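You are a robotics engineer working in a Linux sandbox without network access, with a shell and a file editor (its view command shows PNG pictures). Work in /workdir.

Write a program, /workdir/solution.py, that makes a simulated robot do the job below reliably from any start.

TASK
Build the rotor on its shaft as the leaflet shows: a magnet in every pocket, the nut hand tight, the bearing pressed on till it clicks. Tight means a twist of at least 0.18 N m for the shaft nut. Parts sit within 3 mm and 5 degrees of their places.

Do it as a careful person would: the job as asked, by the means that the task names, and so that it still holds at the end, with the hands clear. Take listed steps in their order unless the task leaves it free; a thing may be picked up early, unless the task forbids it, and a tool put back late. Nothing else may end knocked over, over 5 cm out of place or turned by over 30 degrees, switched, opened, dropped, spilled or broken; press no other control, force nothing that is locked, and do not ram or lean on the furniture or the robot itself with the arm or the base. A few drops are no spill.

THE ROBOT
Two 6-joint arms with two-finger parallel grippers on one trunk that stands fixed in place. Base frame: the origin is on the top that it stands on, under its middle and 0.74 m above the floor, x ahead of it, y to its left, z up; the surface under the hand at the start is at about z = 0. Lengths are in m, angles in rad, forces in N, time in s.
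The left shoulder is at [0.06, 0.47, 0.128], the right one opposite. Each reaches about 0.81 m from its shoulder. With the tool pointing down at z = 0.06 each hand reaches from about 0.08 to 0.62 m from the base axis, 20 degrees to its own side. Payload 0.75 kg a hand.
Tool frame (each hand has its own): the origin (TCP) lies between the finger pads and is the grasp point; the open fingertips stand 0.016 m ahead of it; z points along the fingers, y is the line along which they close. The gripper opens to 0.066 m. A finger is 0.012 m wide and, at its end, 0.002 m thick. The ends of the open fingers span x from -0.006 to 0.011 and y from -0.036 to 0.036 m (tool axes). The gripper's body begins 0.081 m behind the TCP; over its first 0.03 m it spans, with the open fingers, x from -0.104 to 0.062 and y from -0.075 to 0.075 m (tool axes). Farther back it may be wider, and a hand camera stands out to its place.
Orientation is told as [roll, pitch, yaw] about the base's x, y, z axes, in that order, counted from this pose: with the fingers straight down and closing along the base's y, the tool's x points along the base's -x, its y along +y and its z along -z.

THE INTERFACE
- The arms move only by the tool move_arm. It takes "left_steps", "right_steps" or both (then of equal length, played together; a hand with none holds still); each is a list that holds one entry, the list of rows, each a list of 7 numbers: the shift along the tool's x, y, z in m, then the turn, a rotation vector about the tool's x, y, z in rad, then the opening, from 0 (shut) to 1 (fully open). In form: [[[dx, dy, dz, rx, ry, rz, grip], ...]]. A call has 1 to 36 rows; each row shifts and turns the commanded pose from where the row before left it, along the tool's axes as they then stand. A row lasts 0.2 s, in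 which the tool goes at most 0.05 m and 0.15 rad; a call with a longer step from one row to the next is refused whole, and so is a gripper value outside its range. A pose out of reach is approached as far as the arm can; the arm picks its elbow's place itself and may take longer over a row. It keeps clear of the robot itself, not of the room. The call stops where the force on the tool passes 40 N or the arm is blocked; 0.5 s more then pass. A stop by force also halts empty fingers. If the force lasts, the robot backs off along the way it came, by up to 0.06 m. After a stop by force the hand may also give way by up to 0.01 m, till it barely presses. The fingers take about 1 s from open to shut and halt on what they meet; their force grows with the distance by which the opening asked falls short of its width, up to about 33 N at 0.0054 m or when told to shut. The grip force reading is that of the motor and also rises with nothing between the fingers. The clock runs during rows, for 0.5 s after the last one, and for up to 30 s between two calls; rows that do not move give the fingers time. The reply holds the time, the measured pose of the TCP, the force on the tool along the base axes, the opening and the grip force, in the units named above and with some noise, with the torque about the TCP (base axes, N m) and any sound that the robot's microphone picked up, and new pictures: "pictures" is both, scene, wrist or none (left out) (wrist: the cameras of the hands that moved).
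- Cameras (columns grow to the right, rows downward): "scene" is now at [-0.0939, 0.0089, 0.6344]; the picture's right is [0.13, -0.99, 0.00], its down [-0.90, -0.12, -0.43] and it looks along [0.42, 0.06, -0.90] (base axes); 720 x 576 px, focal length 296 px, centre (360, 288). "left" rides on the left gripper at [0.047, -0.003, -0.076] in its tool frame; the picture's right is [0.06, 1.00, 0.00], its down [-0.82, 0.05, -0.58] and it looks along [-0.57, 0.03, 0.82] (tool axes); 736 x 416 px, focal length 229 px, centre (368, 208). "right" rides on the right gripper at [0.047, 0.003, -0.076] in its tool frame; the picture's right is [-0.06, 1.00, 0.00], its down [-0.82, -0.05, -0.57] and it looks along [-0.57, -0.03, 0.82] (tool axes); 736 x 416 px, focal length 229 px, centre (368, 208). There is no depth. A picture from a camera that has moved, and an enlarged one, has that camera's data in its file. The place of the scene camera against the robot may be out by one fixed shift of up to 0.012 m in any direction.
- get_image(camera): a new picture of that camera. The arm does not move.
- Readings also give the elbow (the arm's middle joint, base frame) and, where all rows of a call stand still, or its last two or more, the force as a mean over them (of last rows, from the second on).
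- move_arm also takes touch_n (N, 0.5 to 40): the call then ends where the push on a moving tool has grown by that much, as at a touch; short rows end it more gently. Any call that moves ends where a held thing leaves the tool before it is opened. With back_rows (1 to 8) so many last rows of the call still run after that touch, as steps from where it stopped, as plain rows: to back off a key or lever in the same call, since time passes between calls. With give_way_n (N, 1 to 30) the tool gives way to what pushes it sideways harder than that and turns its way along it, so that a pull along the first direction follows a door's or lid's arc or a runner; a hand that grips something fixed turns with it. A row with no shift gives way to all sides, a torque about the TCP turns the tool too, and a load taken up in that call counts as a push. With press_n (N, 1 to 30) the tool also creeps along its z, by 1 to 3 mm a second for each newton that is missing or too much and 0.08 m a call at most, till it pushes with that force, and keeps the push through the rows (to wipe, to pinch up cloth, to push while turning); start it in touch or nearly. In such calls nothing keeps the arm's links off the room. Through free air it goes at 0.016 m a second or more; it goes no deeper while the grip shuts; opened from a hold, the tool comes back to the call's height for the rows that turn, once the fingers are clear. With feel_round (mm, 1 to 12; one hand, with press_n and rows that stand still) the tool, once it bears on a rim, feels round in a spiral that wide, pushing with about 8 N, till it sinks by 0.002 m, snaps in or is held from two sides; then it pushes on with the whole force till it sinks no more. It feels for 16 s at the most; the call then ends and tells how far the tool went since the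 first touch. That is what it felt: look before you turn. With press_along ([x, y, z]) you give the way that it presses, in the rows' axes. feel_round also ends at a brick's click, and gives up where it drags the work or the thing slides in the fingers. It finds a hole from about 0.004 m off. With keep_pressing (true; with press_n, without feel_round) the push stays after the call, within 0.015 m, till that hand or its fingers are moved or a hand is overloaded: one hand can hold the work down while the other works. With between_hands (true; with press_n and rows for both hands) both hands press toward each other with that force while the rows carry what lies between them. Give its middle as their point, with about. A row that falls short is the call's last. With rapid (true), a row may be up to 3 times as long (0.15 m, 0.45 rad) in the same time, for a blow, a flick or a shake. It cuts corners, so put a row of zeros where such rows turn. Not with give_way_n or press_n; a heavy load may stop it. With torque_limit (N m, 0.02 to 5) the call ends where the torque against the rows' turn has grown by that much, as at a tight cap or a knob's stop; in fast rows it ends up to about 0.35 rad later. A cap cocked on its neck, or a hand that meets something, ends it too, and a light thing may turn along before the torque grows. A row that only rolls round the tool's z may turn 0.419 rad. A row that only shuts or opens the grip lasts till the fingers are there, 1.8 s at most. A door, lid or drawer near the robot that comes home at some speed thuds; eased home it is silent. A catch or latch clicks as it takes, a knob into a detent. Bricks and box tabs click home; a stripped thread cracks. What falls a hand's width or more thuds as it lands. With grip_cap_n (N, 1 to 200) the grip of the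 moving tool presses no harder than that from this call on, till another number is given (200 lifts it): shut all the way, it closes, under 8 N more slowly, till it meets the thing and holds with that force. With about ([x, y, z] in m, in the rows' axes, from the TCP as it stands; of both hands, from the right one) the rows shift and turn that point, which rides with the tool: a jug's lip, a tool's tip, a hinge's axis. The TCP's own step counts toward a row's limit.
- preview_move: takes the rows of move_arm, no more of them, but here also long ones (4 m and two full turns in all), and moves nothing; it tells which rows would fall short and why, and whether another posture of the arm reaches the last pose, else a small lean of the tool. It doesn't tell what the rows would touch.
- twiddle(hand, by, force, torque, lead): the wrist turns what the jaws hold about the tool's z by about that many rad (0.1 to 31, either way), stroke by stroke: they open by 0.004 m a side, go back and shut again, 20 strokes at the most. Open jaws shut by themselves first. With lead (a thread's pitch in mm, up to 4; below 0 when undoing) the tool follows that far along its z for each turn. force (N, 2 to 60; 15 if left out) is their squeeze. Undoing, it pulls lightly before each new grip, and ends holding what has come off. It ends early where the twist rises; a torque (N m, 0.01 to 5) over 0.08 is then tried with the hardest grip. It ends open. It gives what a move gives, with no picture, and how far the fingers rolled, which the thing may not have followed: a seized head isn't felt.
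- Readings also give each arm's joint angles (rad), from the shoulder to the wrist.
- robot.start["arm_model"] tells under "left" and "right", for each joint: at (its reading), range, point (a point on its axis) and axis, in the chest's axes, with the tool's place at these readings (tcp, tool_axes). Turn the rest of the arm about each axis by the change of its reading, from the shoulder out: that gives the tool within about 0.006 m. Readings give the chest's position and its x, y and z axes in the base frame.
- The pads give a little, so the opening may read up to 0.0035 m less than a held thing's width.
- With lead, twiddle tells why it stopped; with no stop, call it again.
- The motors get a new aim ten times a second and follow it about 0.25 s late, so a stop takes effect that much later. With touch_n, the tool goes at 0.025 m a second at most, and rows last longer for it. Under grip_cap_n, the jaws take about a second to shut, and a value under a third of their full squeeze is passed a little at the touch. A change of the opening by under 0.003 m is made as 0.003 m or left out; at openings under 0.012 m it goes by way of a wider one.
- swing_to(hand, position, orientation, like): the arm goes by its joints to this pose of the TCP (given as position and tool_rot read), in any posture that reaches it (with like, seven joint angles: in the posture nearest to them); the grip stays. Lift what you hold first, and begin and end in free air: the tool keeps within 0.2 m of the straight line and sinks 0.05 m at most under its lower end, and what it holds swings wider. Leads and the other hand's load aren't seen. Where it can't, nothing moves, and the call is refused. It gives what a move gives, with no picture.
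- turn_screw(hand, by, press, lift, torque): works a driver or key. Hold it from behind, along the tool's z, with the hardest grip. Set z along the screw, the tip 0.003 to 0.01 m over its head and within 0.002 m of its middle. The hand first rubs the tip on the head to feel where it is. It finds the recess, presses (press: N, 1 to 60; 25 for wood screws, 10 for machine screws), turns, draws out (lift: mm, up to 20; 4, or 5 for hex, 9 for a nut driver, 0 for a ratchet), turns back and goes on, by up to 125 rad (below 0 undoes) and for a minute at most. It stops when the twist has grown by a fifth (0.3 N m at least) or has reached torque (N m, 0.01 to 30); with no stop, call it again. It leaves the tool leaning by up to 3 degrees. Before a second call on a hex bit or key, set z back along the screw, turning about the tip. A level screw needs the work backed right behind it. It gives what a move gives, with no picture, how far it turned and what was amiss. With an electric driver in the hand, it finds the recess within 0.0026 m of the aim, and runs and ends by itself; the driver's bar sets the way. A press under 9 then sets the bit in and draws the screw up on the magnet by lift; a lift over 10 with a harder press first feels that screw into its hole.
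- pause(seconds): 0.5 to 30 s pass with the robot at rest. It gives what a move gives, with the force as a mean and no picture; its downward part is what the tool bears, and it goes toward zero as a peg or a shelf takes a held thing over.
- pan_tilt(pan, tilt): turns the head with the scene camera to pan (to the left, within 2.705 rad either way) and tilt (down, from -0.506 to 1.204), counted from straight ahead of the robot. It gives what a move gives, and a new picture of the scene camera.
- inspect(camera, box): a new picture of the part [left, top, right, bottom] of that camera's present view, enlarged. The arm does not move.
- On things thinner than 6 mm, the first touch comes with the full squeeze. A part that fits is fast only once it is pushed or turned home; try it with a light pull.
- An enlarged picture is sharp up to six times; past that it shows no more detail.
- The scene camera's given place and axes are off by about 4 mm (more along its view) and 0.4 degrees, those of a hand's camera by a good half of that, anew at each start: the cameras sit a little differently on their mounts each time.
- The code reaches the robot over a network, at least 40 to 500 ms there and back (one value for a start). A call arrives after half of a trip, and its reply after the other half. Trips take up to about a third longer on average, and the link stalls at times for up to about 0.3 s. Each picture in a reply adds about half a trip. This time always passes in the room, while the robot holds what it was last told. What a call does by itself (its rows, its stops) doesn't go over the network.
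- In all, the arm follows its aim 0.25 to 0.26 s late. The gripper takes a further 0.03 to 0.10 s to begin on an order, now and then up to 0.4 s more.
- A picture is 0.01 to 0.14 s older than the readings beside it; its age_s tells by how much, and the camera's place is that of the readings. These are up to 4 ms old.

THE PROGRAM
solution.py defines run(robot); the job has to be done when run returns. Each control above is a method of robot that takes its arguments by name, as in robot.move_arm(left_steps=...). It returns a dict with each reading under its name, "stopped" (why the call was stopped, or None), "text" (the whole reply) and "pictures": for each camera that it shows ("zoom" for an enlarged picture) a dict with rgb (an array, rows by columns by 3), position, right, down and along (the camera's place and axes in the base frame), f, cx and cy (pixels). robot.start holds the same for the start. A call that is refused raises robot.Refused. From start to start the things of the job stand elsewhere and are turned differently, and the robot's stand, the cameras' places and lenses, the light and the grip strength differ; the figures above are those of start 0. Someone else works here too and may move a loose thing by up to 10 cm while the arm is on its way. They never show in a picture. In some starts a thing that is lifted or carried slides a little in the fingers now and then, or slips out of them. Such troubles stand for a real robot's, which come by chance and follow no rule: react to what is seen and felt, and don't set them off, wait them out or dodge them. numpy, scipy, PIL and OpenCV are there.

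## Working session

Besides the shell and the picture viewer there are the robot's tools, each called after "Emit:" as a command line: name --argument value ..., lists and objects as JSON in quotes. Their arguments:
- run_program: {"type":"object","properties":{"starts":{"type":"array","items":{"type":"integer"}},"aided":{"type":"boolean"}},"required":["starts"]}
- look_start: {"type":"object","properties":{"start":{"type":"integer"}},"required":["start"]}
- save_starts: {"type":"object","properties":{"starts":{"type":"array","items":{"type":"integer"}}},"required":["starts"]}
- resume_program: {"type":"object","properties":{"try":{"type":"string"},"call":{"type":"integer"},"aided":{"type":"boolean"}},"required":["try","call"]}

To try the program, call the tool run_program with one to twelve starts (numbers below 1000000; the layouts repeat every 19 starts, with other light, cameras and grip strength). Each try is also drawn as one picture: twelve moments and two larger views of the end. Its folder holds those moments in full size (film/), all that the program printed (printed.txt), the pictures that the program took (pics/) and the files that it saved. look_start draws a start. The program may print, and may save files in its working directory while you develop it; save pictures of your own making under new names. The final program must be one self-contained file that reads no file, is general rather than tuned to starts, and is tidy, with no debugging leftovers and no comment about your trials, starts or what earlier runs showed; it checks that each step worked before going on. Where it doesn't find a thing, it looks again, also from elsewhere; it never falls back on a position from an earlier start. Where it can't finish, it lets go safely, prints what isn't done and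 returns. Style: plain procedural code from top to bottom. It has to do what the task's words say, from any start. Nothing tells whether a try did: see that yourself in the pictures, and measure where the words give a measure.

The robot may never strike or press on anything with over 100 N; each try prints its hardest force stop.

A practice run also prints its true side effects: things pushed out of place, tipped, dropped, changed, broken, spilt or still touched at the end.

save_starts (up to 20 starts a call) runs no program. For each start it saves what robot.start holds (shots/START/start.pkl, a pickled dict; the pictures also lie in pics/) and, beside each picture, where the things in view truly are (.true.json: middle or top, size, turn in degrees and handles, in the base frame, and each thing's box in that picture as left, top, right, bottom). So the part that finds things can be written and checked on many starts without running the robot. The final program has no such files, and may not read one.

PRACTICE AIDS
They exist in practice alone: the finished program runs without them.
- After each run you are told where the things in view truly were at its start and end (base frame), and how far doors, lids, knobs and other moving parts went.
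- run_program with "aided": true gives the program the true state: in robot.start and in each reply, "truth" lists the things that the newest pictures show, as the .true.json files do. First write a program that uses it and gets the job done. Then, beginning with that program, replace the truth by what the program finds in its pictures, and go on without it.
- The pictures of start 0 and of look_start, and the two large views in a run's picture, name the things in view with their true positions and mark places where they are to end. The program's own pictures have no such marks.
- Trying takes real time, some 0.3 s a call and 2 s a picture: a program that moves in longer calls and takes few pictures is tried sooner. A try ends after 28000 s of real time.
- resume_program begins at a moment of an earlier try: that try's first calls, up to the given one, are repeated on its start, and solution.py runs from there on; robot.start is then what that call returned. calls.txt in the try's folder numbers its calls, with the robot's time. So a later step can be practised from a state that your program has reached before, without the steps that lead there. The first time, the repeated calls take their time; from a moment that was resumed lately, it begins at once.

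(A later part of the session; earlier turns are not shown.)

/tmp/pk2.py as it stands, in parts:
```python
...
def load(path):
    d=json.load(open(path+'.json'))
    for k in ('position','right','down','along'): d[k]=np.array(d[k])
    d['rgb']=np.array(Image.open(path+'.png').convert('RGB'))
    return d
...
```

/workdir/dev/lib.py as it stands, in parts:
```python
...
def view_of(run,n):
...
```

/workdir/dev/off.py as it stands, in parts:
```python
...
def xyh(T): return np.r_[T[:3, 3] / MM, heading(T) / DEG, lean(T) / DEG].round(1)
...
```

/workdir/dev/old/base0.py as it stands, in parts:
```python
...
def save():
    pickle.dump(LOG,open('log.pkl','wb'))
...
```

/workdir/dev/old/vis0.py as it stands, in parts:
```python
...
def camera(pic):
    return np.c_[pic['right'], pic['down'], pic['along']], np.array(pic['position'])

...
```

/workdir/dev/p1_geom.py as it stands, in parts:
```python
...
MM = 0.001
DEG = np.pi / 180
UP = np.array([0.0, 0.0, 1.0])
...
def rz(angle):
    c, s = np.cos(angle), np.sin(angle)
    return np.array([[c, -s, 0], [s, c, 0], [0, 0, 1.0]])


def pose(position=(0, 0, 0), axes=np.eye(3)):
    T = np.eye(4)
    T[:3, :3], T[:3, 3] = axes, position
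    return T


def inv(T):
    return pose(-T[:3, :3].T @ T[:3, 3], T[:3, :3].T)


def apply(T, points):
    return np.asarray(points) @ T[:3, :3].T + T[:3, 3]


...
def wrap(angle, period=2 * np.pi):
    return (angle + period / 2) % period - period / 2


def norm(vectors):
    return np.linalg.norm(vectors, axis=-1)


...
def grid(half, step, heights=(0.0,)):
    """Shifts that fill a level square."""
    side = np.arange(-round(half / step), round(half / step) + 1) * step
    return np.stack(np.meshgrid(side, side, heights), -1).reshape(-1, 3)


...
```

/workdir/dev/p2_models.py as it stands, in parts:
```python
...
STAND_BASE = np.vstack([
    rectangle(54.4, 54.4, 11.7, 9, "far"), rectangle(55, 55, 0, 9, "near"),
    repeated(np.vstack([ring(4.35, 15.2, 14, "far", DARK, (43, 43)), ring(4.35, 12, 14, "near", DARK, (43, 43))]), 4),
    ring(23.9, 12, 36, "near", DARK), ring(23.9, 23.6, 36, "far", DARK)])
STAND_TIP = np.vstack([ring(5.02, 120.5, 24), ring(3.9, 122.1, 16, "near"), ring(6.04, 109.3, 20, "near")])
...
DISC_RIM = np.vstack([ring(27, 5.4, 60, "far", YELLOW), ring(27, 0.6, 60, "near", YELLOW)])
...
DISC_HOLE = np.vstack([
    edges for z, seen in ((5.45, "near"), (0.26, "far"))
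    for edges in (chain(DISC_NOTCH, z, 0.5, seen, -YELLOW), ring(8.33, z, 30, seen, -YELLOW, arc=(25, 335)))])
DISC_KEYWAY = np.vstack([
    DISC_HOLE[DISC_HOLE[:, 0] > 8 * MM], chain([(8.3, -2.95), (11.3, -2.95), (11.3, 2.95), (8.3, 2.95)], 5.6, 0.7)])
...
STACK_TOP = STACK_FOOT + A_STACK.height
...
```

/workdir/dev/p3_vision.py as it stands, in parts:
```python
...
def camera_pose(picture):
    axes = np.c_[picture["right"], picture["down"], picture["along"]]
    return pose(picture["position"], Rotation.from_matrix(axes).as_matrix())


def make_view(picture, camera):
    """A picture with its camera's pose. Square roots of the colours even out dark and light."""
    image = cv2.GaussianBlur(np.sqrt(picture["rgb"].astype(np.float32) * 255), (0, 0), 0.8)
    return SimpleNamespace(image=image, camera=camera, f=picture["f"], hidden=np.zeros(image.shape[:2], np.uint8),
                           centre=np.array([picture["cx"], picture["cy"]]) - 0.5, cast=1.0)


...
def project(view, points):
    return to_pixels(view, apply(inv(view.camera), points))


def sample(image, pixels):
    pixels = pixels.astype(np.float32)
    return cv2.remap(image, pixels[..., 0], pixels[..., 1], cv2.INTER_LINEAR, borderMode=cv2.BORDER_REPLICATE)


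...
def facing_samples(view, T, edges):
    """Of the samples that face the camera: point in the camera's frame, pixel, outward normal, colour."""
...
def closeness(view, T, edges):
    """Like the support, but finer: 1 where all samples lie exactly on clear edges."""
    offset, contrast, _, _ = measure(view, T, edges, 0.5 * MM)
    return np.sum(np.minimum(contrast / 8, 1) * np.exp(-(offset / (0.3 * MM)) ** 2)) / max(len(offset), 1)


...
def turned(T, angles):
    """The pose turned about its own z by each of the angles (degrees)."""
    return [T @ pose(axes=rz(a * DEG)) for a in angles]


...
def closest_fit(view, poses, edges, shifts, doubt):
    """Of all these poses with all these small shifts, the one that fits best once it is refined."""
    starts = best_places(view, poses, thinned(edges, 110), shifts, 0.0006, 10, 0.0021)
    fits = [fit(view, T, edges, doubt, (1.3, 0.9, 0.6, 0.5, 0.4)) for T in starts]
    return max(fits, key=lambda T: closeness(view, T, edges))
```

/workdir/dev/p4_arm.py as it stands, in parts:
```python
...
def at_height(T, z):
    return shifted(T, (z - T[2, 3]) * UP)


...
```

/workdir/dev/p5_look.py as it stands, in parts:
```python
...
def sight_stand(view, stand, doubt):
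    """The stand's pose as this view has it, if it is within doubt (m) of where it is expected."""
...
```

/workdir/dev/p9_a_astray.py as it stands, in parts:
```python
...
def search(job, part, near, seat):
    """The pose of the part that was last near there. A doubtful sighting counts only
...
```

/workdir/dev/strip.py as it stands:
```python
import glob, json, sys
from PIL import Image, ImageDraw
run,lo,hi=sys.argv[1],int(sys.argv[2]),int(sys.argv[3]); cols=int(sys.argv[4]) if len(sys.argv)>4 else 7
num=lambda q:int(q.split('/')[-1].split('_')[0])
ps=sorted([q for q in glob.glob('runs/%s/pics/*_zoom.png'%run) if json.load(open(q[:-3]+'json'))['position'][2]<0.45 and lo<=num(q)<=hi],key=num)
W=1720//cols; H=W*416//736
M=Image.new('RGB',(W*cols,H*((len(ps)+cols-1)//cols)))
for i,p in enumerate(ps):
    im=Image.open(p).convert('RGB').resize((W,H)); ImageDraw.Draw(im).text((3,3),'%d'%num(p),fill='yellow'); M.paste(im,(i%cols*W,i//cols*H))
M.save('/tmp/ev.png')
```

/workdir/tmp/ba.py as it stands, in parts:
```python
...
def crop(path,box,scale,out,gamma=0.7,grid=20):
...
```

Emit:
run_program --starts '[1079,1080,1081,1082,1083,1084,1085,1086,1087,1088,1089,1090]'

```text
start 1079: the program ran to its end; ended at 976 s after 553 calls; force stops 0; side effects: none; picture: runs/076_start1079/film.png
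truly, at the start (base frame, m): lamination stack middle [0.357, 0.018, 0.016], turned 147.0 degrees; brass end disc middle [0.215, 0.142, 0.017], turned -120.0 degrees; brass end disc middle [0.215, 0.238, 0.017], turned -40.0 degrees; magnet blank middle [0.222, -0.14, 0.02], turned -90.0 degrees; magnet blank middle [0.222, -0.19, 0.02], turned -90.0 degrees; magnet blank middle [0.222, -0.24, 0.02], turned -90.0 degrees; magnet blank middle [0.278, -0.14, 0.02], turned -90.0 degrees; magnet blank middle [0.278, -0.19, 0.02], turned -90.0 degrees; magnet blank middle [0.278, -0.24, 0.02], turned -90.0 degrees; shaft nut middle [0.368, -0.286, 0.005], turned 49.0 degrees; rotor bearing middle [0.119, -0.108, 0.005], turned 40.0 degrees; clipboard middle [0.515, 0.46, 0.009], turned -95.0 degrees; rotor leaflet middle [0.535, 0.067, 0.133], turned -95.0 degrees
truly, at the end (base frame, m): lamination stack middle [0.25, 0.0, 0.066], turned -90.0 degrees; brass end disc middle [0.25, 0.0, 0.085], turned -90.0 degrees; brass end disc middle [0.25, 0.0, 0.047], turned -91.0 degrees; rotor bearing middle [0.25, 0.0, 0.104], turned 30.0 degrees; clipboard middle [0.515, 0.46, 0.009], turned -95.0 degrees
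The nut is tightened with 0.33 N m.
The bearing is home, with a click.

start 1080: the program ran to its end; ended at 1591 s after 892 calls; force stops 0; side effects: none; picture: runs/076_start1080/film.png
truly, at the start (base frame, m): lamination stack middle [0.018, 0.264, 0.016], turned 97.0 degrees; brass end disc middle [0.114, 0.144, 0.017], turned -116.0 degrees; brass end disc middle [0.115, 0.238, 0.017], turned -40.0 degrees; magnet blank middle [0.122, -0.14, 0.02], turned -90.0 degrees; magnet blank middle [0.122, -0.19, 0.02], turned -90.0 degrees; magnet blank middle [0.122, -0.24, 0.02], turned -90.0 degrees; magnet blank middle [0.178, -0.14, 0.02], turned -90.0 degrees; magnet blank middle [0.178, -0.19, 0.02], turned -90.0 degrees; magnet blank middle [0.178, -0.24, 0.02], turned -90.0 degrees; shaft nut middle [0.206, 0.067, 0.005], turned 176.0 degrees; rotor bearing middle [0.247, -0.266, 0.005], turned 11.0 degrees; rotor leaflet middle [0.458, 0.041, 0.133], turned -103.0 degrees
truly, at the end (base frame, m): lamination stack middle [0.15, 0.0, 0.066], turned -93.0 degrees; brass end disc middle [0.15, 0.0, 0.085], turned -92.0 degrees; rotor bearing middle [0.15, 0.0, 0.104], turned 51.0 degrees; clipboard middle [0.415, 0.46, 0.009], turned -95.0 degrees
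The nut is tightened with 0.33 N m.
The bearing is home, with a click.

start 1081: the program ran to its end; ended at 1264 s after 729 calls; force stops 0; side effects: none; picture: runs/076_start1081/film.png
truly, at the start (base frame, m): lamination stack middle [0.284, 0.265, 0.016], turned 147.0 degrees; brass end disc middle [0.165, 0.142, 0.017], turned -120.0 degrees; brass end disc middle [0.165, 0.238, 0.017], turned -40.0 degrees; magnet blank middle [0.172, -0.14, 0.02], turned -90.0 degrees; magnet blank middle [0.172, -0.19, 0.02], turned -90.0 degrees; magnet blank middle [0.172, -0.24, 0.02], turned -90.0 degrees; magnet blank middle [0.228, -0.14, 0.02], turned -90.0 degrees; magnet blank middle [0.228, -0.19, 0.02], turned -90.0 degrees; magnet blank middle [0.228, -0.24, 0.02], turned -90.0 degrees; shaft nut middle [0.272, 0.032, 0.005], turned 125.0 degrees; rotor bearing middle [0.019, -0.109, 0.005], turned -141.0 degrees; rotor leaflet middle [0.449, -0.125, 0.133], turned -97.0 degrees
truly, at the end (base frame, m): lamination stack middle [0.2, 0.0, 0.066], turned -87.0 degrees; brass end disc middle [0.2, 0.0, 0.085], turned -87.0 degrees; brass end disc middle [0.2, 0.0, 0.047], turned -88.0 degrees; shaft nut middle [0.2, 0.0, 0.092], turned -89.0 degrees; rotor bearing middle [0.2, 0.0, 0.104], turned 39.0 degrees; clipboard middle [0.465, 0.46, 0.009], turned -95.0 degrees; rotor leaflet middle [0.449, -0.125, 0.133], turned -97.0 degrees
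The nut is tightened with 0.34 N m.
The bearing is home, with a click.

start 1082: the program ran to its end; ended at 998 s after 550 calls; force stops 0; side effects: none; picture: runs/076_start1082/film.png
truly, at the start (base frame, m): lamination stack middle [0.262, 0.049, 0.016], turned 82.0 degrees; brass end disc middle [0.117, 0.142, 0.017], turned -106.0 degrees; brass end disc middle [0.115, 0.238, 0.017], turned -40.0 degrees; magnet blank middle [0.122, -0.14, 0.02], turned -90.0 degrees; magnet blank middle [0.122, -0.19, 0.02], turned -90.0 degrees; magnet blank middle [0.122, -0.24, 0.02], turned -90.0 degrees; magnet blank middle [0.178, -0.14, 0.02], turned -90.0 degrees; magnet blank middle [0.178, -0.19, 0.02], turned -90.0 degrees; magnet blank middle [0.178, -0.24, 0.02], turned -90.0 degrees; shaft nut middle [-0.024, -0.243, 0.005], turned -52.0 degrees; rotor bearing middle [0.277, -0.251, 0.005], turned 83.0 degrees; clipboard middle [0.415, 0.46, 0.009], turned -95.0 degrees; rotor leaflet middle [0.472, 0.019, 0.133], turned -100.0 degrees
truly, at the end (base frame, m): lamination stack middle [0.15, 0.0, 0.066], turned -91.0 degrees; brass end disc middle [0.15, 0.0, 0.047], turned -91.0 degrees; brass end disc middle [0.15, 0.0, 0.085], turned -88.0 degrees; shaft nut middle [0.15, 0.0, 0.092], turned 90.0 degrees; rotor bearing middle [0.15, 0.0, 0.104], turned 23.0 degrees; clipboard middle [0.415, 0.46, 0.009], turned -95.0 degrees
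The nut is tightened with 0.34 N m.
The bearing is home, with a click.

start 1083: the program ran to its end; ended at 959 s after 575 calls; force stops 0; side effects: none; picture: runs/076_start1083/film.png
truly, at the start (base frame, m): lamination stack middle [0.351, 0.041, 0.016], turned 68.0 degrees; brass end disc middle [0.215, 0.142, 0.017], turned -120.0 degrees; brass end disc middle [0.215, 0.238, 0.017], turned -40.0 degrees; magnet blank middle [0.222, -0.14, 0.02], turned -90.0 degrees; magnet blank middle [0.222, -0.19, 0.02], turned -90.0 degrees; magnet blank middle [0.222, -0.24, 0.02], turned -90.0 degrees; magnet blank middle [0.278, -0.14, 0.02], turned -90.0 degrees; magnet blank middle [0.278, -0.19, 0.02], turned -90.0 degrees; magnet blank middle [0.278, -0.24, 0.02], turned -90.0 degrees; shaft nut middle [0.348, -0.096, 0.005], turned 174.0 degrees; rotor bearing middle [0.109, -0.245, 0.005], turned -10.0 degrees; clipboard middle [0.515, 0.46, 0.009], turned -95.0 degrees; rotor leaflet middle [0.521, 0.073, 0.133], turned -95.0 degrees
truly, at the end (base frame, m): lamination stack middle [0.25, 0.0, 0.066], turned -90.0 degrees; brass end disc middle [0.25, 0.0, 0.085], turned -87.0 degrees; brass end disc middle [0.25, 0.0, 0.047], turned -89.0 degrees; rotor bearing middle [0.25, 0.0, 0.104], turned -173.0 degrees; clipboard middle [0.515, 0.46, 0.009], turned -95.0 degrees
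The nut is tightened with 0.34 N m.
The bearing is home, with a click.

start 1084: the program ran to its end; ended at 948 s after 570 calls; force stops 0; side effects: none; picture: runs/076_start1084/film.png
truly, at the start (base frame, m): lamination stack middle [0.375, -0.094, 0.016], turned 15.0 degrees; brass end disc middle [0.215, 0.142, 0.017], turned -120.0 degrees; brass end disc middle [0.215, 0.238, 0.017], turned -40.0 degrees; magnet blank middle [0.222, -0.14, 0.02], turned -90.0 degrees; magnet blank middle [0.222, -0.19, 0.02], turned -90.0 degrees; magnet blank middle [0.222, -0.24, 0.02], turned -90.0 degrees; magnet blank middle [0.278, -0.14, 0.02], turned -90.0 degrees; magnet blank middle [0.278, -0.19, 0.02], turned -90.0 degrees; magnet blank middle [0.278, -0.24, 0.02], turned -90.0 degrees; shaft nut middle [0.375, 0.137, 0.005], turned -79.0 degrees; rotor bearing middle [0.061, -0.094, 0.005], turned 24.0 degrees; rotor leaflet middle [0.525, -0.009, 0.133], turned -89.0 degrees
truly, at the end (base frame, m): lamination stack middle [0.25, 0.0, 0.066], turned -90.0 degrees; brass end disc middle [0.25, 0.0, 0.085], turned -95.0 degrees; brass end disc middle [0.25, 0.0, 0.047], turned -89.0 degrees; shaft nut middle [0.25, 0.0, 0.092], turned -33.0 degrees; rotor bearing middle [0.25, 0.0, 0.104], turned 24.0 degrees; clipboard middle [0.515, 0.46, 0.009], turned -95.0 degrees
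The nut is tightened with 0.34 N m.
The bearing is home, with a click.

start 1085: the program ran to its end; ended at 1208 s after 668 calls; force stops 0; side effects: none; picture: runs/076_start1085/film.png
truly, at the start (base frame, m): lamination stack middle [0.249, 0.264, 0.016], turned 140.0 degrees; brass end disc middle [0.114, 0.24, 0.017], turned -127.0 degrees; brass end disc middle [0.115, 0.338, 0.017], turned -40.0 degrees; magnet blank middle [0.122, -0.04, 0.02], turned -90.0 degrees; magnet blank middle [0.122, -0.09, 0.02], turned -90.0 degrees; magnet blank middle [0.122, -0.14, 0.02], turned -90.0 degrees; magnet blank middle [0.178, -0.04, 0.02], turned -90.0 degrees; magnet blank middle [0.178, -0.09, 0.02], turned -90.0 degrees; magnet blank middle [0.178, -0.14, 0.02], turned -90.0 degrees; shaft nut middle [0.107, -0.213, 0.005], turned -80.0 degrees; rotor bearing middle [0.255, 0.038, 0.005], turned -30.0 degrees; rotor leaflet middle [0.43, 0.022, 0.133], turned -92.0 degrees; clipboard middle [0.415, 0.56, 0.009], turned -95.0 degrees
truly, at the end (base frame, m): lamination stack middle [0.15, 0.1, 0.066], turned -91.0 degrees; brass end disc middle [0.15, 0.1, 0.085], turned -91.0 degrees; brass end disc middle [0.15, 0.1, 0.047], turned -91.0 degrees; rotor bearing middle [0.15, 0.1, 0.104], turned 80.0 degrees; clipboard middle [0.415, 0.56, 0.009], turned -95.0 degrees
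The nut is tightened with 0.37 N m.
The bearing is home, with a click.

start 1086: the program ran to its end; ended at 1140 s after 581 calls; force stops 0; side effects: none; picture: runs/076_start1086/film.png
truly, at the start (base frame, m): lamination stack middle [0.286, 0.175, 0.016], turned -36.0 degrees; brass end disc middle [0.165, 0.142, 0.017], turned -120.0 degrees; brass end disc middle [0.167, 0.238, 0.017], turned -44.0 degrees; magnet blank middle [0.172, -0.14, 0.02], turned -90.0 degrees; magnet blank middle [0.172, -0.19, 0.02], turned -90.0 degrees; magnet blank middle [0.172, -0.24, 0.02], turned -90.0 degrees; magnet blank middle [0.228, -0.14, 0.02], turned -90.0 degrees; magnet blank middle [0.228, -0.19, 0.02], turned -90.0 degrees; magnet blank middle [0.228, -0.24, 0.02], turned -90.0 degrees; shaft nut middle [0.36, -0.293, 0.005], turned -162.0 degrees; rotor bearing middle [0.319, 0.057, 0.005], turned -38.0 degrees; rotor leaflet middle [0.513, -0.037, 0.133], turned -87.0 degrees
truly, at the end (base frame, m): lamination stack middle [0.2, 0.0, 0.066], turned -90.0 degrees; brass end disc middle [0.2, 0.0, 0.085], turned -93.0 degrees; rotor bearing middle [0.2, 0.0, 0.104], turned 162.0 degrees; clipboard middle [0.465, 0.46, 0.009], turned -95.0 degrees
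The nut is tightened with 0.35 N m.
The bearing is home, with a click.

start 1087: the program ran to its end; ended at 1106 s after 596 calls; force stops 0; side effects: none; picture: runs/076_start1087/film.png
truly, at the start (base frame, m): lamination stack middle [0.266, 0.173, 0.016], turned -23.0 degrees; brass end disc middle [0.115, 0.092, 0.017], turned -120.0 degrees; brass end disc middle [0.114, 0.186, 0.017], turned -31.0 degrees; magnet blank middle [0.122, -0.19, 0.02], turned -90.0 degrees; magnet blank middle [0.122, -0.24, 0.02], turned -90.0 degrees; magnet blank middle [0.122, -0.29, 0.02], turned -90.0 degrees; magnet blank middle [0.178, -0.19, 0.02], turned -90.0 degrees; magnet blank middle [0.178, -0.24, 0.02], turned -90.0 degrees; magnet blank middle [0.178, -0.29, 0.02], turned -90.0 degrees; shaft nut middle [0.005, -0.171, 0.005], turned 32.0 degrees; rotor bearing middle [0.21, -0.387, 0.005], turned -22.0 degrees; clipboard middle [0.415, 0.41, 0.009], turned -95.0 degrees; rotor leaflet middle [0.406, -0.131, 0.133], turned -82.0 degrees
truly, at the end (base frame, m): lamination stack middle [0.15, -0.05, 0.066], turned -91.0 degrees; brass end disc middle [0.15, -0.05, 0.047], turned -91.0 degrees; brass end disc middle [0.15, -0.05, 0.085], turned -92.0 degrees; shaft nut middle [0.15, -0.05, 0.092], turned 151.0 degrees; rotor bearing middle [0.15, -0.05, 0.104], turned -53.0 degrees; clipboard middle [0.415, 0.41, 0.009], turned -95.0 degrees; rotor leaflet middle [0.406, -0.131, 0.133], turned -82.0 degrees
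The nut is tightened with 0.33 N m.
The bearing is home, with a click.

start 1088: the program ran to its end; ended at 993 s after 569 calls; force stops 0; side effects: none; picture: runs/076_start1088/film.png
truly, at the start (base frame, m): lamination stack middle [0.314, 0.156, 0.016], turned -104.0 degrees; brass end disc middle [0.215, 0.142, 0.017], turned -120.0 degrees; brass end disc middle [0.215, 0.238, 0.017], turned -40.0 degrees; magnet blank middle [0.222, -0.14, 0.02], turned -90.0 degrees; magnet blank middle [0.222, -0.19, 0.02], turned -90.0 degrees; magnet blank middle [0.222, -0.24, 0.02], turned -90.0 degrees; magnet blank middle [0.278, -0.14, 0.02], turned -90.0 degrees; magnet blank middle [0.278, -0.19, 0.02], turned -90.0 degrees; magnet blank middle [0.278, -0.24, 0.02], turned -90.0 degrees; shaft nut middle [0.377, -0.166, 0.005], turned -46.0 degrees; rotor bearing middle [0.111, -0.039, 0.005], turned -93.0 degrees; rotor leaflet middle [0.539, -0.092, 0.133], turned -91.0 degrees
truly, at the end (base frame, m): lamination stack middle [0.25, 0.0, 0.066], turned -90.0 degrees; brass end disc middle [0.25, 0.0, 0.085], turned -91.0 degrees; brass end disc middle [0.25, 0.0, 0.047], turned -89.0 degrees; rotor bearing middle [0.25, 0.0, 0.104], turned -123.0 degrees; clipboard middle [0.515, 0.46, 0.009], turned -95.0 degrees
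The nut is tightened with 0.37 N m.
The bearing is home, with a click.

start 1089: the program ran to its end; ended at 1086 s after 642 calls; force stops 0; side effects: none; picture: runs/076_start1089/film.png
truly, at the start (base frame, m): lamination stack middle [0.322, 0.294, 0.016], turned 86.0 degrees; brass end disc middle [0.215, 0.192, 0.017], turned -120.0 degrees; brass end disc middle [0.215, 0.288, 0.017], turned -40.0 degrees; magnet blank middle [0.222, -0.09, 0.02], turned -90.0 degrees; magnet blank middle [0.222, -0.14, 0.02], turned -90.0 degrees; magnet blank middle [0.222, -0.19, 0.02], turned -90.0 degrees; magnet blank middle [0.278, -0.09, 0.02], turned -90.0 degrees; magnet blank middle [0.278, -0.14, 0.02], turned -90.0 degrees; magnet blank middle [0.278, -0.19, 0.02], turned -90.0 degrees; shaft nut middle [0.169, 0.038, 0.005], turned -69.0 degrees; rotor bearing middle [0.092, -0.017, 0.005], turned 52.0 degrees; rotor leaflet middle [0.513, -0.041, 0.133], turned -101.0 degrees
truly, at the end (base frame, m): lamination stack middle [0.25, 0.05, 0.066], turned -90.0 degrees; brass end disc middle [0.25, 0.05, 0.047], turned -90.0 degrees; brass end disc middle [0.25, 0.05, 0.085], turned -91.0 degrees; rotor bearing middle [0.25, 0.05, 0.104], turned -119.0 degrees; clipboard middle [0.515, 0.51, 0.009], turned -95.0 degrees
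The nut is tightened with 0.37 N m.
The bearing is home, with a click.

start 1090: the program ran to its end; ended at 943 s after 566 calls; force stops 0; side effects: none; picture: runs/076_start1090/film.png
truly, at the start (base frame, m): lamination stack middle [0.298, 0.123, 0.016], turned 42.0 degrees; brass end disc middle [0.164, 0.194, 0.017], turned -117.0 degrees; brass end disc middle [0.167, 0.287, 0.017], turned -42.0 degrees; magnet blank middle [0.172, -0.09, 0.02], turned -90.0 degrees; magnet blank middle [0.172, -0.14, 0.02], turned -90.0 degrees; magnet blank middle [0.172, -0.19, 0.02], turned -90.0 degrees; magnet blank middle [0.228, -0.09, 0.02], turned -90.0 degrees; magnet blank middle [0.228, -0.14, 0.02], turned -90.0 degrees; magnet blank middle [0.228, -0.19, 0.02], turned -90.0 degrees; shaft nut middle [0.302, -0.104, 0.005], turned -170.0 degrees; rotor bearing middle [0.089, -0.001, 0.005], turned 179.0 degrees; rotor leaflet middle [0.486, 0.044, 0.133], turned -91.0 degrees
truly, at the end (base frame, m): lamination stack middle [0.2, 0.05, 0.066], turned -92.0 degrees; brass end disc middle [0.2, 0.05, 0.085], turned -92.0 degrees; rotor bearing middle [0.2, 0.05, 0.104], turned 138.0 degrees; clipboard middle [0.465, 0.51, 0.009], turned -95.0 degrees
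The nut is tightened with 0.35 N m.
The bearing is home, with a click.
```

```bash
cd /workdir; python3 dev/pockets.py '076_*'; cat > /tmp/yaw.py <<'E'
import pickle, glob, numpy as np, re
for f in sorted(glob.glob('runs/0[3-7]*/meta.pkl')):
    M=pickle.load(open(f,'rb')); ns=sorted(k for k in M if isinstance(k,int))
    steps={m.group(2):int(m.group(1)) for m in re.finditer(r'\[ *(\d+) .*?\] ===== (.*?) checkpoint',open(f.replace('meta.pkl','log.txt')).read())}
    if 'bearing' not in steps or 'nut' not in steps: continue
    seq=[]
    for n in ns:
        for t in M[n]['truth'] or []:
            if 'disc' in t['name'] and abs(t['centre'][2]-0.085)<0.002 and n>=steps['nut']:
                seq.append((n,(t['yaw']+180)%180-90))
    if seq:
        a=[y for n,y in seq if n<=steps['nut']][:1]; b=[y for n,y in seq if n<=steps['tightening the nut']+3][-1:]
        print(f.split('/')[1],a,b,seq[-1][1])
E
python3 /tmp/yaw.py > /tmp/yaw.txt; wc -l /tmp/yaw.txt; cat /tmp/yaw.txt | sed 's/_start/:/; s/\.0//g' | tr '\n' ';'
```

```text
100 /tmp/yaw.txt
030:10 [1] [1] 0;030:11 [1] [1] 0;030:14 [1] [1] 3;030:15 [1] [1] 3;030:16 [-2] [-2] 3;030:17 [0] [0] -1;030:18 [-1] [-1] -1;030:3 [-2] [-2] 2;030:5 [1] [1] 0;030:7 [1] [1] 1;030:8 [-1] [-1] 3;031:13 [0] [0] -1;031:16 [1] [1] 3;031:20 [1] [1] -1;031:21 [-1] [-1] -1;031:22 [1] [1] 2;031:24 [0] [0] -1;031:26 [-2] [-2] -3;031:6 [1] [1] 0;031:9 [0] [0] -1;034:19 [0] [0] -1;034:20 [1] [1] 0;034:28 [-1] [-1] -1;034:30 [1] [1] 2;034:62 [0] [0] -1;034:63 [1] [1] 0;034:64 [0] [0] -1;034:65 [1] [1] 0;034:66 [-1] [-1] -2;034:67 [1] [1] 2;034:68 [-1] [-1] 2;034:69 [1] [1] -1;037:84 [-2] [-2] -3;037:85 [-1] [-1] 3;037:86 [1] [1] -1;037:87 [0] [0] 0;037:88 [-1] [-1] -2;037:89 [0] [0] -1;037:90 [0] [0] -1;037:91 [0] [0] -1;037:92 [-1] [-1] -3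;037:93 [0] [0] -1;037:95 [2] [2] 2;039:100 [0] [0] -2;039:101 [1] [1] 3;039:102 [-1] [-1] 3;039:103 [1] [1] 0;039:104 [0] [0] -1;039:105 [1] [1] -1;039:89 [1] [1] 0;039:94 [0] [0] -2;039:97 [0] [0] -1;039:98 [1] [1] 3;039:99 [-2] [-2] -3;040:106 [0] [0] 2;040:107 [0] [0] -2;040:108 [4] [4] 2;040:109 [0] [0] -1;040:110 [0] [0] -1;040:111 [0] [0] -1;040:113 [0] [0] -1;040:114 [0] [0] 3;040:115 [1] [1] 0;040:116 [-1] [-1] -1;040:96 [0] [0] -1;046:1013 [1] [1] 3;046:1021 [1] [1] 3;049:1013 [1] [1] 0;052:122 [1] [1] 1;052:123 [-1] [-1] -2;052:124 [1] [1] 0;052:125 [0] [0] 2;052:126 [1] [1] 0;052:127 [0] [0] -1;052:128 [0] [0] -1;052:129 [0] [0] -1;052:130 [1] [1] -1;052:131 [0] [0] -2;052:132 [0] [0] -1;052:133 [1] [1] 3;054:1024 [-1] [-1] -2;054:1035 [-2] [-2] -3;061:1024 [-1] [-1] -2;062:1024 [-1] [-1] -2;067:1054 [-1] [-1] -2;068:1054 [-1] [-1] -2;069:134 [0] [0] -1;069:135 [1] [1] 1;069:136 [-1] [-1] -2;069:137 [-2] [-2] -3;069:138 [-1] [-1] 2;069:139 [1] [1] 0;069:140 [0] [0] -1;069:141 [1] [1] -1;069:142 [-1] [-1] -3;069:143 [0] [0] -1;069:144 [0] [0] -1;069:145 [1] [1] -1;072:1072 [-2] [-2] -3;074:1072 [-1] [-1] -2;
```

View /tmp/pockets.png

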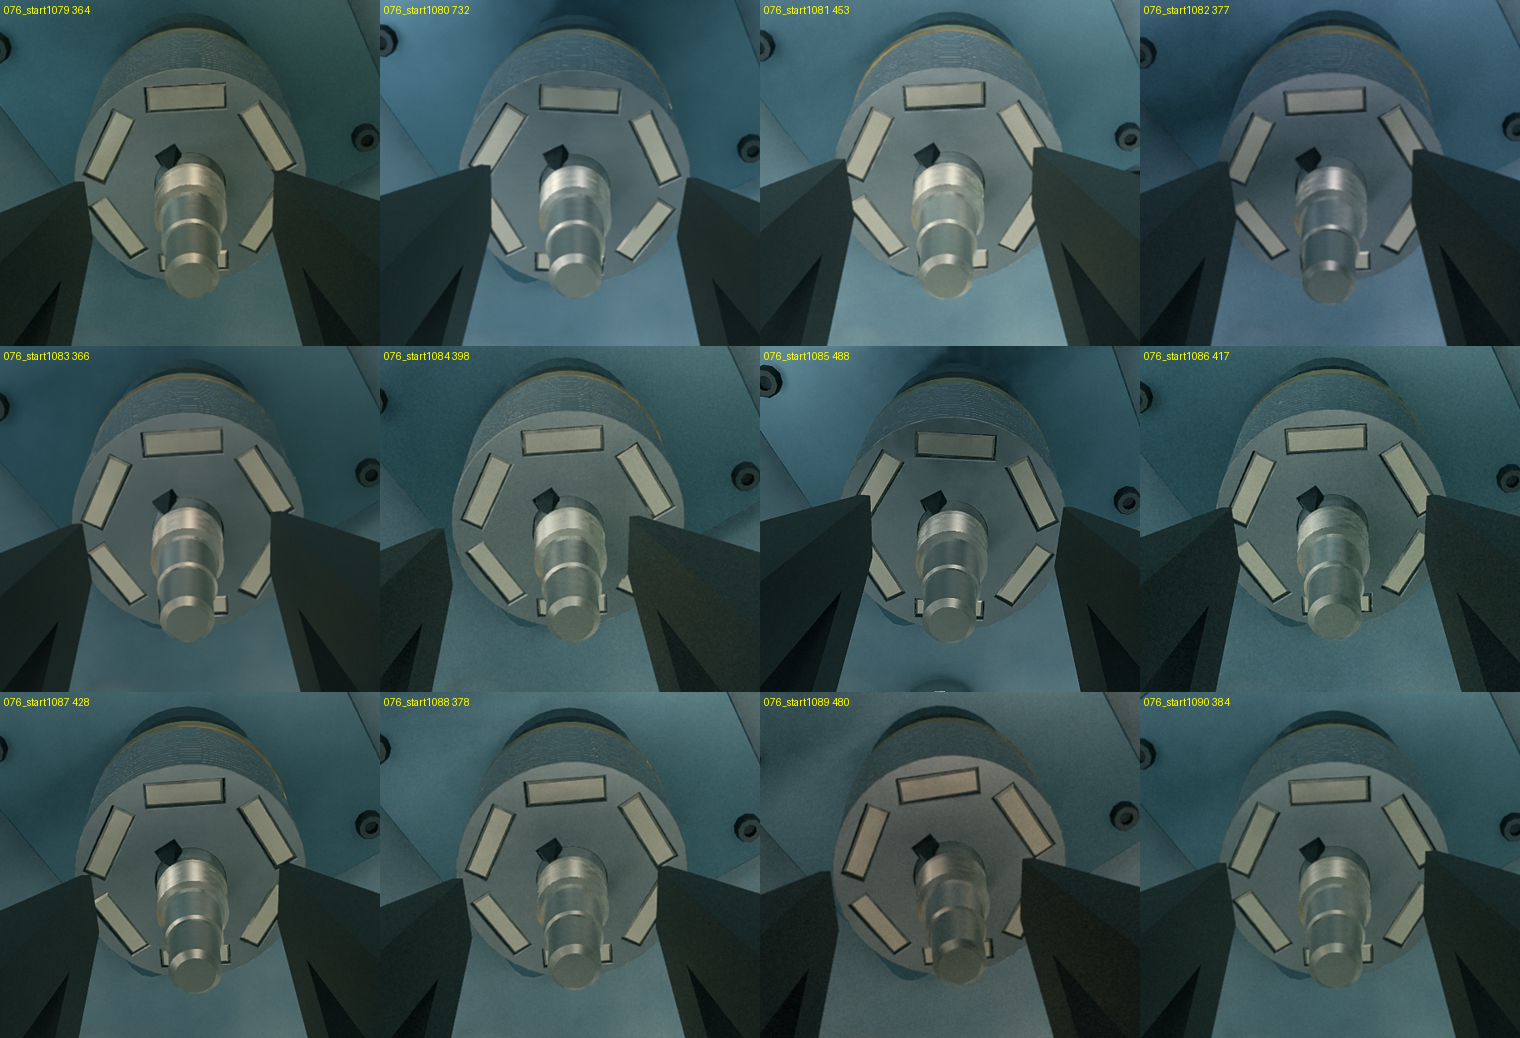

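```bash
cd /workdir; python3 dev/strip.py 076_start1084 399 500 4; awk '$1>=352 && $1<=400' runs/076_start1084/calls.txt | awk '{printf "%s %s %s; ", $1,$2,substr($4,1,4)}'
```

```text
352 521.3 move; 353 521.5 insp; 354 523.6 move; 355 527.3 move; 356 530.6 move; 357 532.7 move; 358 532.9 insp; 359 534.3 move; 360 536.2 move; 361 537.5 move; 362 537.6 insp; 363 539.1 move; 364 540.4 move; 365 541.6 move; 366 543.3 move; 367 543.5 insp; 368 545.5 move; 369 547.6 move; 370 549.6 move; 371 551.1 move; 372 551.3 insp; 373 552.6 move; 374 553.9 move; 375 555.2 move; 376 556.5 move; 377 557.7 move; 378 559.0 move; 379 560.3 move; 380 561.5 move; 381 562.8 move; 382 564.1 move; 383 565.4 move; 384 567.2 move; 385 568.9 move; 386 570.8 move; 387 572.5 move; 388 574.2 move; 389 575.5 move; 390 577.0 move; 391 579.3 move; 392 579.4 insp; 393 580.9 move; 394 587.6 move; 395 589.9 move; 396 590.0 insp; 397 591.2 move; 398 593.2 move; 399 594.5 move; 400 594.7 insp; 
```

View /tmp/ev.png

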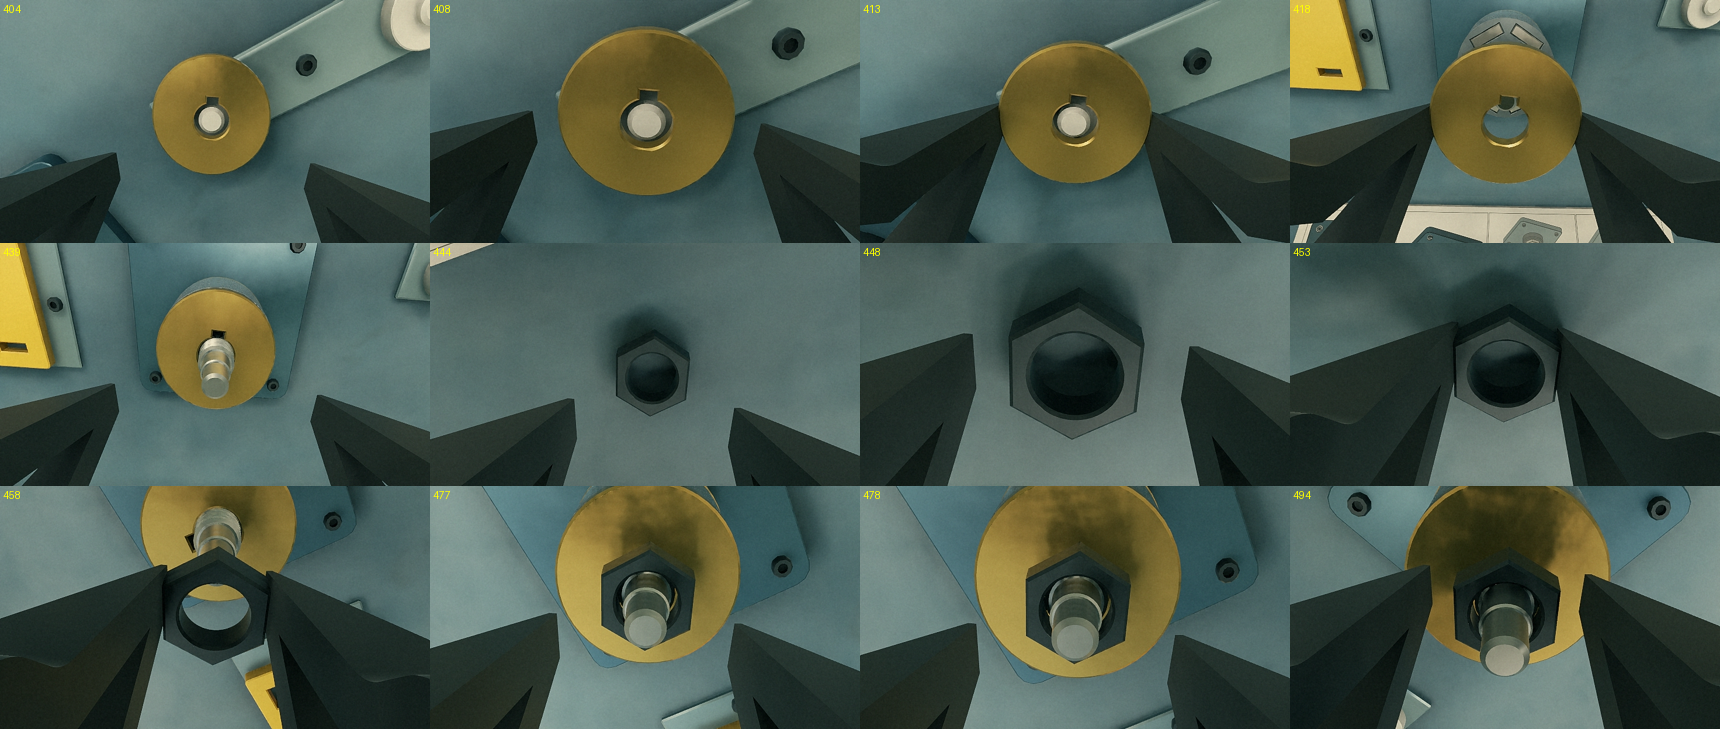

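```bash
cd /workdir; sed -n '141,200p' dev/p5_look.py; cat > /tmp/dy.py <<'E'
exec(open('/workdir/dev/off.py').read())
import json
from PIL import Image, ImageDraw
def load(path):
    d=json.load(open(path+'.json'))
    for k in ('position','right','down','along'): d[k]=np.array(d[k])
    d['rgb']=np.array(Image.open(path+'.png').convert('RGB'))
    return d
p=load('runs/076_start1084/pics/439_zoom'); v=make_view(p,camera_pose(p))
S=sight_stand(v,pose((0.25,0,0),rz(np.pi)),0.03); print(S is not None)
if S is None:
    S=pose((0.25,0,0),rz(np.pi))
    S=closest_fit(v,turned(S,range(-8,9,2)),np.vstack([STAND_BASE[(np.abs(STAND_BASE[:,:2]).max(1)>0.035)],STAND_TIP]),grid(0.02,0.001,np.arange(-10,11,2)*0.001),(10,10,10,4,4,4))
print(xyh(S))
D=at_height(S,S[2,3]+STACK_TOP)
D=closest_fit(v,[S@pose(STACK_TOP*UP)],DISC_RIM,grid(0.006,0.001,np.arange(-5,6)*0.001),(3,3,3,0.3,0.3,0.01))
for a in np.arange(-8,8.1,1):
    P=D@pose(axes=rz(a*DEG)); print(a,'%.2f'%closeness(v,P,DISC_KEYWAY),end='; ')
im=Image.fromarray(p['rgb']).crop((290,100,450,260)).resize((800,800),Image.BICUBIC); d=ImageDraw.Draw(im)
for e in (DISC_KEYWAY,DISC_RIM):
  for q in (facing_samples(v,D,e)[1]+0.5-(290,100))*5: d.ellipse((*(q-1.5),*(q+1.5)),fill='red')
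im.save('/tmp/ev.png')
E
python3 /tmp/dy.py
```

```text
    log('cast', arm.name, arm.cast)  #D
    return views


def face_key(stand, views):
    """The stand's pose, turned so that its x points to the key: the dark stripe on the shaft."""
    heights = np.linspace(55, 80, 12)
    shades = []
    for T in turned(stand, (0, 90, 180, 270)):
        seen = []
        for view in views:
            stripe, middle = (project(view, apply(T, cuboid([r], [0], heights))) for r in (8.6, 0))
            if unit(view.camera[:2, 3] - T[:2, 3]) @ T[:2, 0] > 0.15 and in_sight(view, stripe).all():
                light = np.percentile(sample(view.image, np.array([stripe, middle])), 90)
                seen.append(np.median(sample(view.image, stripe[None])) / light)
        shades.append(np.mean(seen) if seen else 0.8)
    return turned(stand, [90 * np.argmin(shades)])[0]


False
[ 254.     5.7   -1.5 -178.8    1.2]
-8.0 0.52; -7.0 0.62; -6.0 0.73; -5.0 0.70; -4.0 0.64; -3.0 0.72; -2.0 0.79; -1.0 0.76; 0.0 0.68; 1.0 0.63; 2.0 0.56; 3.0 0.47; 4.0 0.36; 5.0 0.34; 6.0 0.34; 7.0 0.34; 8.0 0.37; 
```

View /tmp/ev.png

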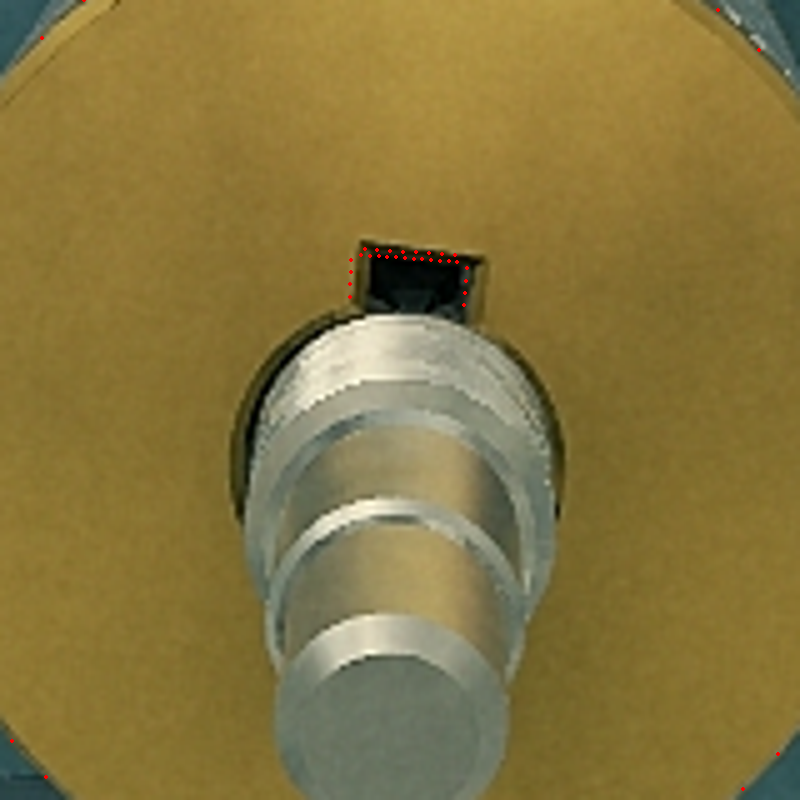

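```bash
cd /workdir; cat > /tmp/ky.py <<'E'
exec(open('/workdir/dev/lib.py').read())
import re, os
rows=[]
num=lambda s:np.array([float(x) for x in re.findall(r'-?\d+\.?\d*(?:e-?\d+)?',s)])
for lg in sorted(glob.glob('runs/0[3-7]*/log.txt')):
    run=lg.split('/')[1]
    if not os.path.exists('runs/%s/meta.pkl'%run): continue
    txt=open(lg).read(); m=re.search(r'\] stand \[(.*?)\]',txt)
    if not m: continue
    s=num(m.group(1)); syaw=s[3]; prev=None
    for l in txt.split('\n'):
        m=re.match(r'\[ *(\d+) .*?\] (held|lying|on shaft) disc (.*?)\[(.*)TRUE \[(.*?)\] (\S+)',l)
        if not m: continue
        n=int(m.group(1)); at=num(m.group(4).split('[')[-1]); c=num(m.group(5))
        if norm(at[:2]-c[:2])>22: continue
        try: v,meta=view_of(run,n)
        except Exception as e: continue
        if not meta['items']: continue
        T=meta['items'][0][1]
        if m.group(2)=='held': v.camera=meta['arm']['tool']@meta['arm']['mount']; v.hidden[:]=0; T=meta['arm']['tool']@T
        if m.group(2)=='on shaft':
            T=pose(at[:3]*MM,rz(at[3]*DEG))
        true=float(m.group(6))+90+syaw   # heading in my frame
        kind=m.group(2)+('' if m.group(2)!='held' else '1' if at[2]<60 else '2')
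        rows.append(dict(run=run,n=n,T=T,kind=kind,true=true,stand=s,err=wrap(at[3]-true,360),tilt='tilt' in l,view=SimpleNamespace(**dict(vars(v),image=np.round(v.image).astype(np.uint8)))))
pickle.dump(rows,open('/tmp/ky.pkl','wb'))
for k in ('held1','held2'):
    e=np.array([r['err'] for r in rows if r['kind']==k and abs(r['err'])<20]); print(k,len(e),e.mean(),e.std(),np.histogram(e,np.arange(-5.5,6))[0])
print({k:sum(r['kind']==k for r in rows) for k in ('lying','held1','held2','on shaft')})
from PIL import ImageDraw
sel=sorted([r for r in rows if r['kind']=='held2' and abs(r['err'])<20],key=lambda r:-abs(r['err']))[:6]
sel+= [r for r in rows if r['kind']=='held1' and (r['run'],) and any(q['run']==r['run'] and 0<q['n']-r['n']<12 for q in sel)][:6]
M=Image.new('RGB',(6*280,2*280))
for i,r in enumerate(sel):
    v=r['view']; T=r['T']; c=project(v,apply(T,np.array([(0.007,0,0.005)])))[0]; s=v.f/norm(T[:3,3]-v.camera[:3,3])*0.008
    im=Image.fromarray(np.clip(v.image.astype(float)**2/255,0,255).astype(np.uint8)).resize((280,280),Image.BICUBIC,box=(c[0]-s,c[1]-s,c[0]+s,c[1]+s)); d=ImageDraw.Draw(im)
    for q in (facing_samples(v,T,DISC_HOLE)[1]+0.5-(c-s))*280/(2*s): d.ellipse((*(q-1),*(q+1)),fill='red')
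    d.text((2,2),'%s %d %s %.1f'%(r['run'],r['n'],r['kind'],r['err']),fill='white')
    M.paste(im,(i%6*280,i//6*280))
M.save('/tmp/ev.png')
E
python3 /tmp/ky.py
```

```text
held1 240 -0.15208333333333368 0.9578599374241639 [  0   1   5   9  49 127  37  12   0   0   0]
held2 210 0.1228571428571421 0.8928559999992697 [ 0  1  0  3 40 97 53 16  0  0  0]
{'lying': 483, 'held1': 241, 'held2': 210, 'on shaft': 211}
```

View /tmp/ev.png

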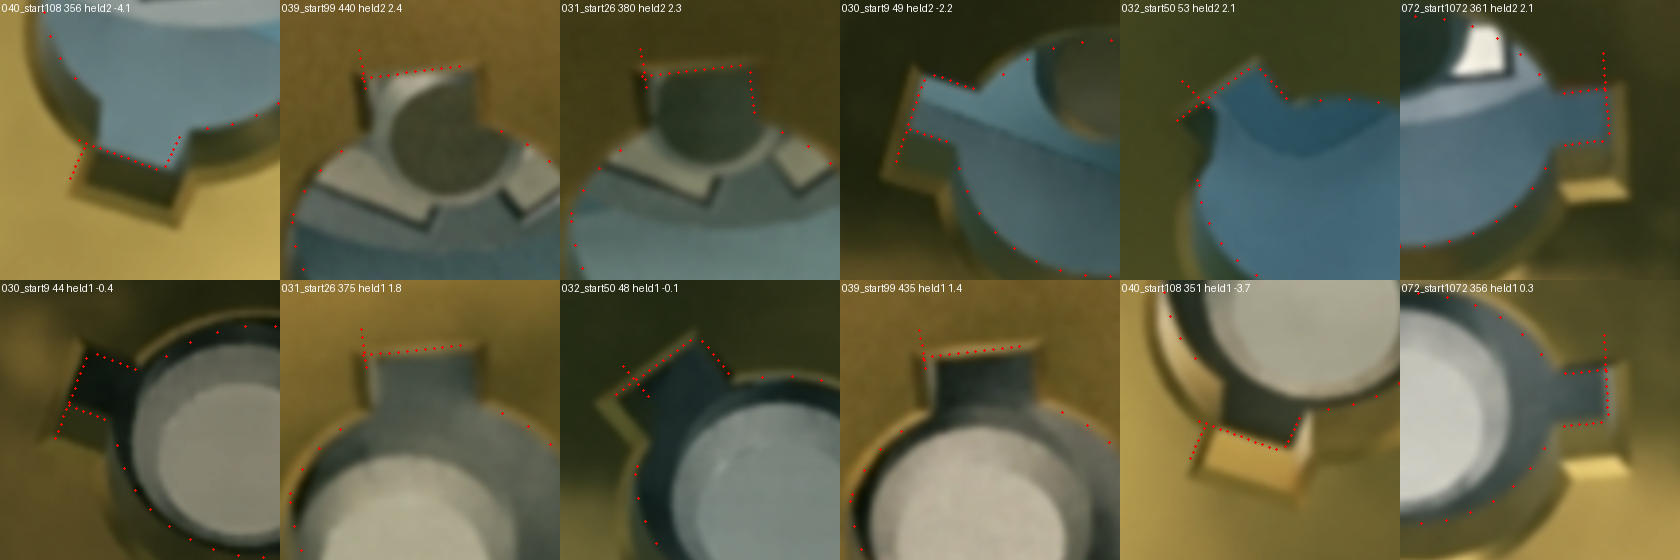

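```bash
cd /workdir; cat > /tmp/ky2.py <<'E'
exec(open('/workdir/dev/off.py').read())
from PIL import Image, ImageDraw
rows=[r for r in pickle.load(open('/tmp/ky.pkl','rb')) if r['kind'][:4]=='held' and abs(r['err'])<20]
ws=np.arange(-1.2,1.21,0.05); zs=np.arange(-1,7.01,0.2)
maps={k:[np.zeros((len(zs),len(ws))),0] for k in ('side facing','side away','end facing','end away','bore facing','bore away','rim facing','rim away')}
for r in rows:
    v=r['view']; v.image=v.image.astype(np.float32)
    T=r['T']@pose(axes=rz(-r['err']*DEG)); cam=apply(inv(T),v.camera[:3,3])/MM
    walls=[('side',np.c_[np.linspace(8.8,10.3,5),np.full(5,s*2.9),np.zeros(5)],np.tile((0,s,0),(5,1))) for s in (1,-1)]
    walls.append(('end',np.c_[np.full(5,11),np.linspace(-1.6,1.6,5),np.zeros(5)],np.tile((1,0,0),(5,1))))
    for a0 in (60,120,180,240,300):
        a=(a0+np.linspace(-10,10,5))*DEG; d=np.c_[np.cos(a),np.sin(a),0*a]; walls.append(('bore',8.5*d,d))
    for name,P,out in walls:
        key=name+(' facing' if (cam-P[2])@out[2]<0 else ' away')
        pts=P[None,None]+ws[None,:,None,None]*out[None,None]+zs[:,None,None,None]*UP
        g=[sample(v.image,project(v,apply(T,(pts+e*out)*MM)).reshape(len(zs),-1,2)).reshape(len(zs),len(ws),5,3).mean(2) for e in (-0.1,0.1)]
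        maps[key][0]+=np.sqrt(norm(g[1]-g[0])); maps[key][1]+=1
M=Image.new('RGB',(6*255,430))
for i,(k,(m,c)) in enumerate(list(maps.items())[:6]):
    m=m/c; im=Image.fromarray(np.uint8(255*(m-m.min())/np.ptp(m))[::-1]).resize((245,410),Image.NEAREST).convert('RGB'); M.paste(im,(i*255,20)); ImageDraw.Draw(M).text((i*255,2),k,fill='yellow')
    from scipy.ndimage import maximum_filter
    pk=np.argwhere((m==maximum_filter(m,7))&(m>m.min()+0.4*np.ptp(m)))
    print(k,c,[(round(ws[j]+{'sid':2.9,'end':11,'bor':8.5}[k[:3]],2),round(zs[i_],1),round(m[i_,j],2)) for i_,j in pk])
M.save('/tmp/ev.png')
E
python3 /tmp/ky2.py | sed 's/np.float64//g'
```

```text
side facing 475 [((2.55), (1.0), (3.76)), ((3.5), (3.6), (3.35)), ((2.7), (5.2), (3.76)), ((3.35), (6.0), (4.06)), ((2.85), (7.0), (3.9))]
side away 425 [((3.45), (6.2), (4.35))]
end facing 255 [((10.7), (0.8), (4.15)), ((11.7), (3.4), (3.06)), ((10.85), (5.0), (3.29)), ((11.5), (5.8), (4.03))]
end away 195 [((10.55), (3.8), (4.24)), ((10.7), (5.0), (4.3)), ((11.5), (7.0), (3.75))]
bore facing 1275 [((8.2), (0.8), (4.03)), ((8.35), (5.0), (3.64)), ((8.9), (6.0), (3.45))]
bore away 975 [((8.3), (5.4), (4.31)), ((7.45), (6.8), (2.44))]
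```

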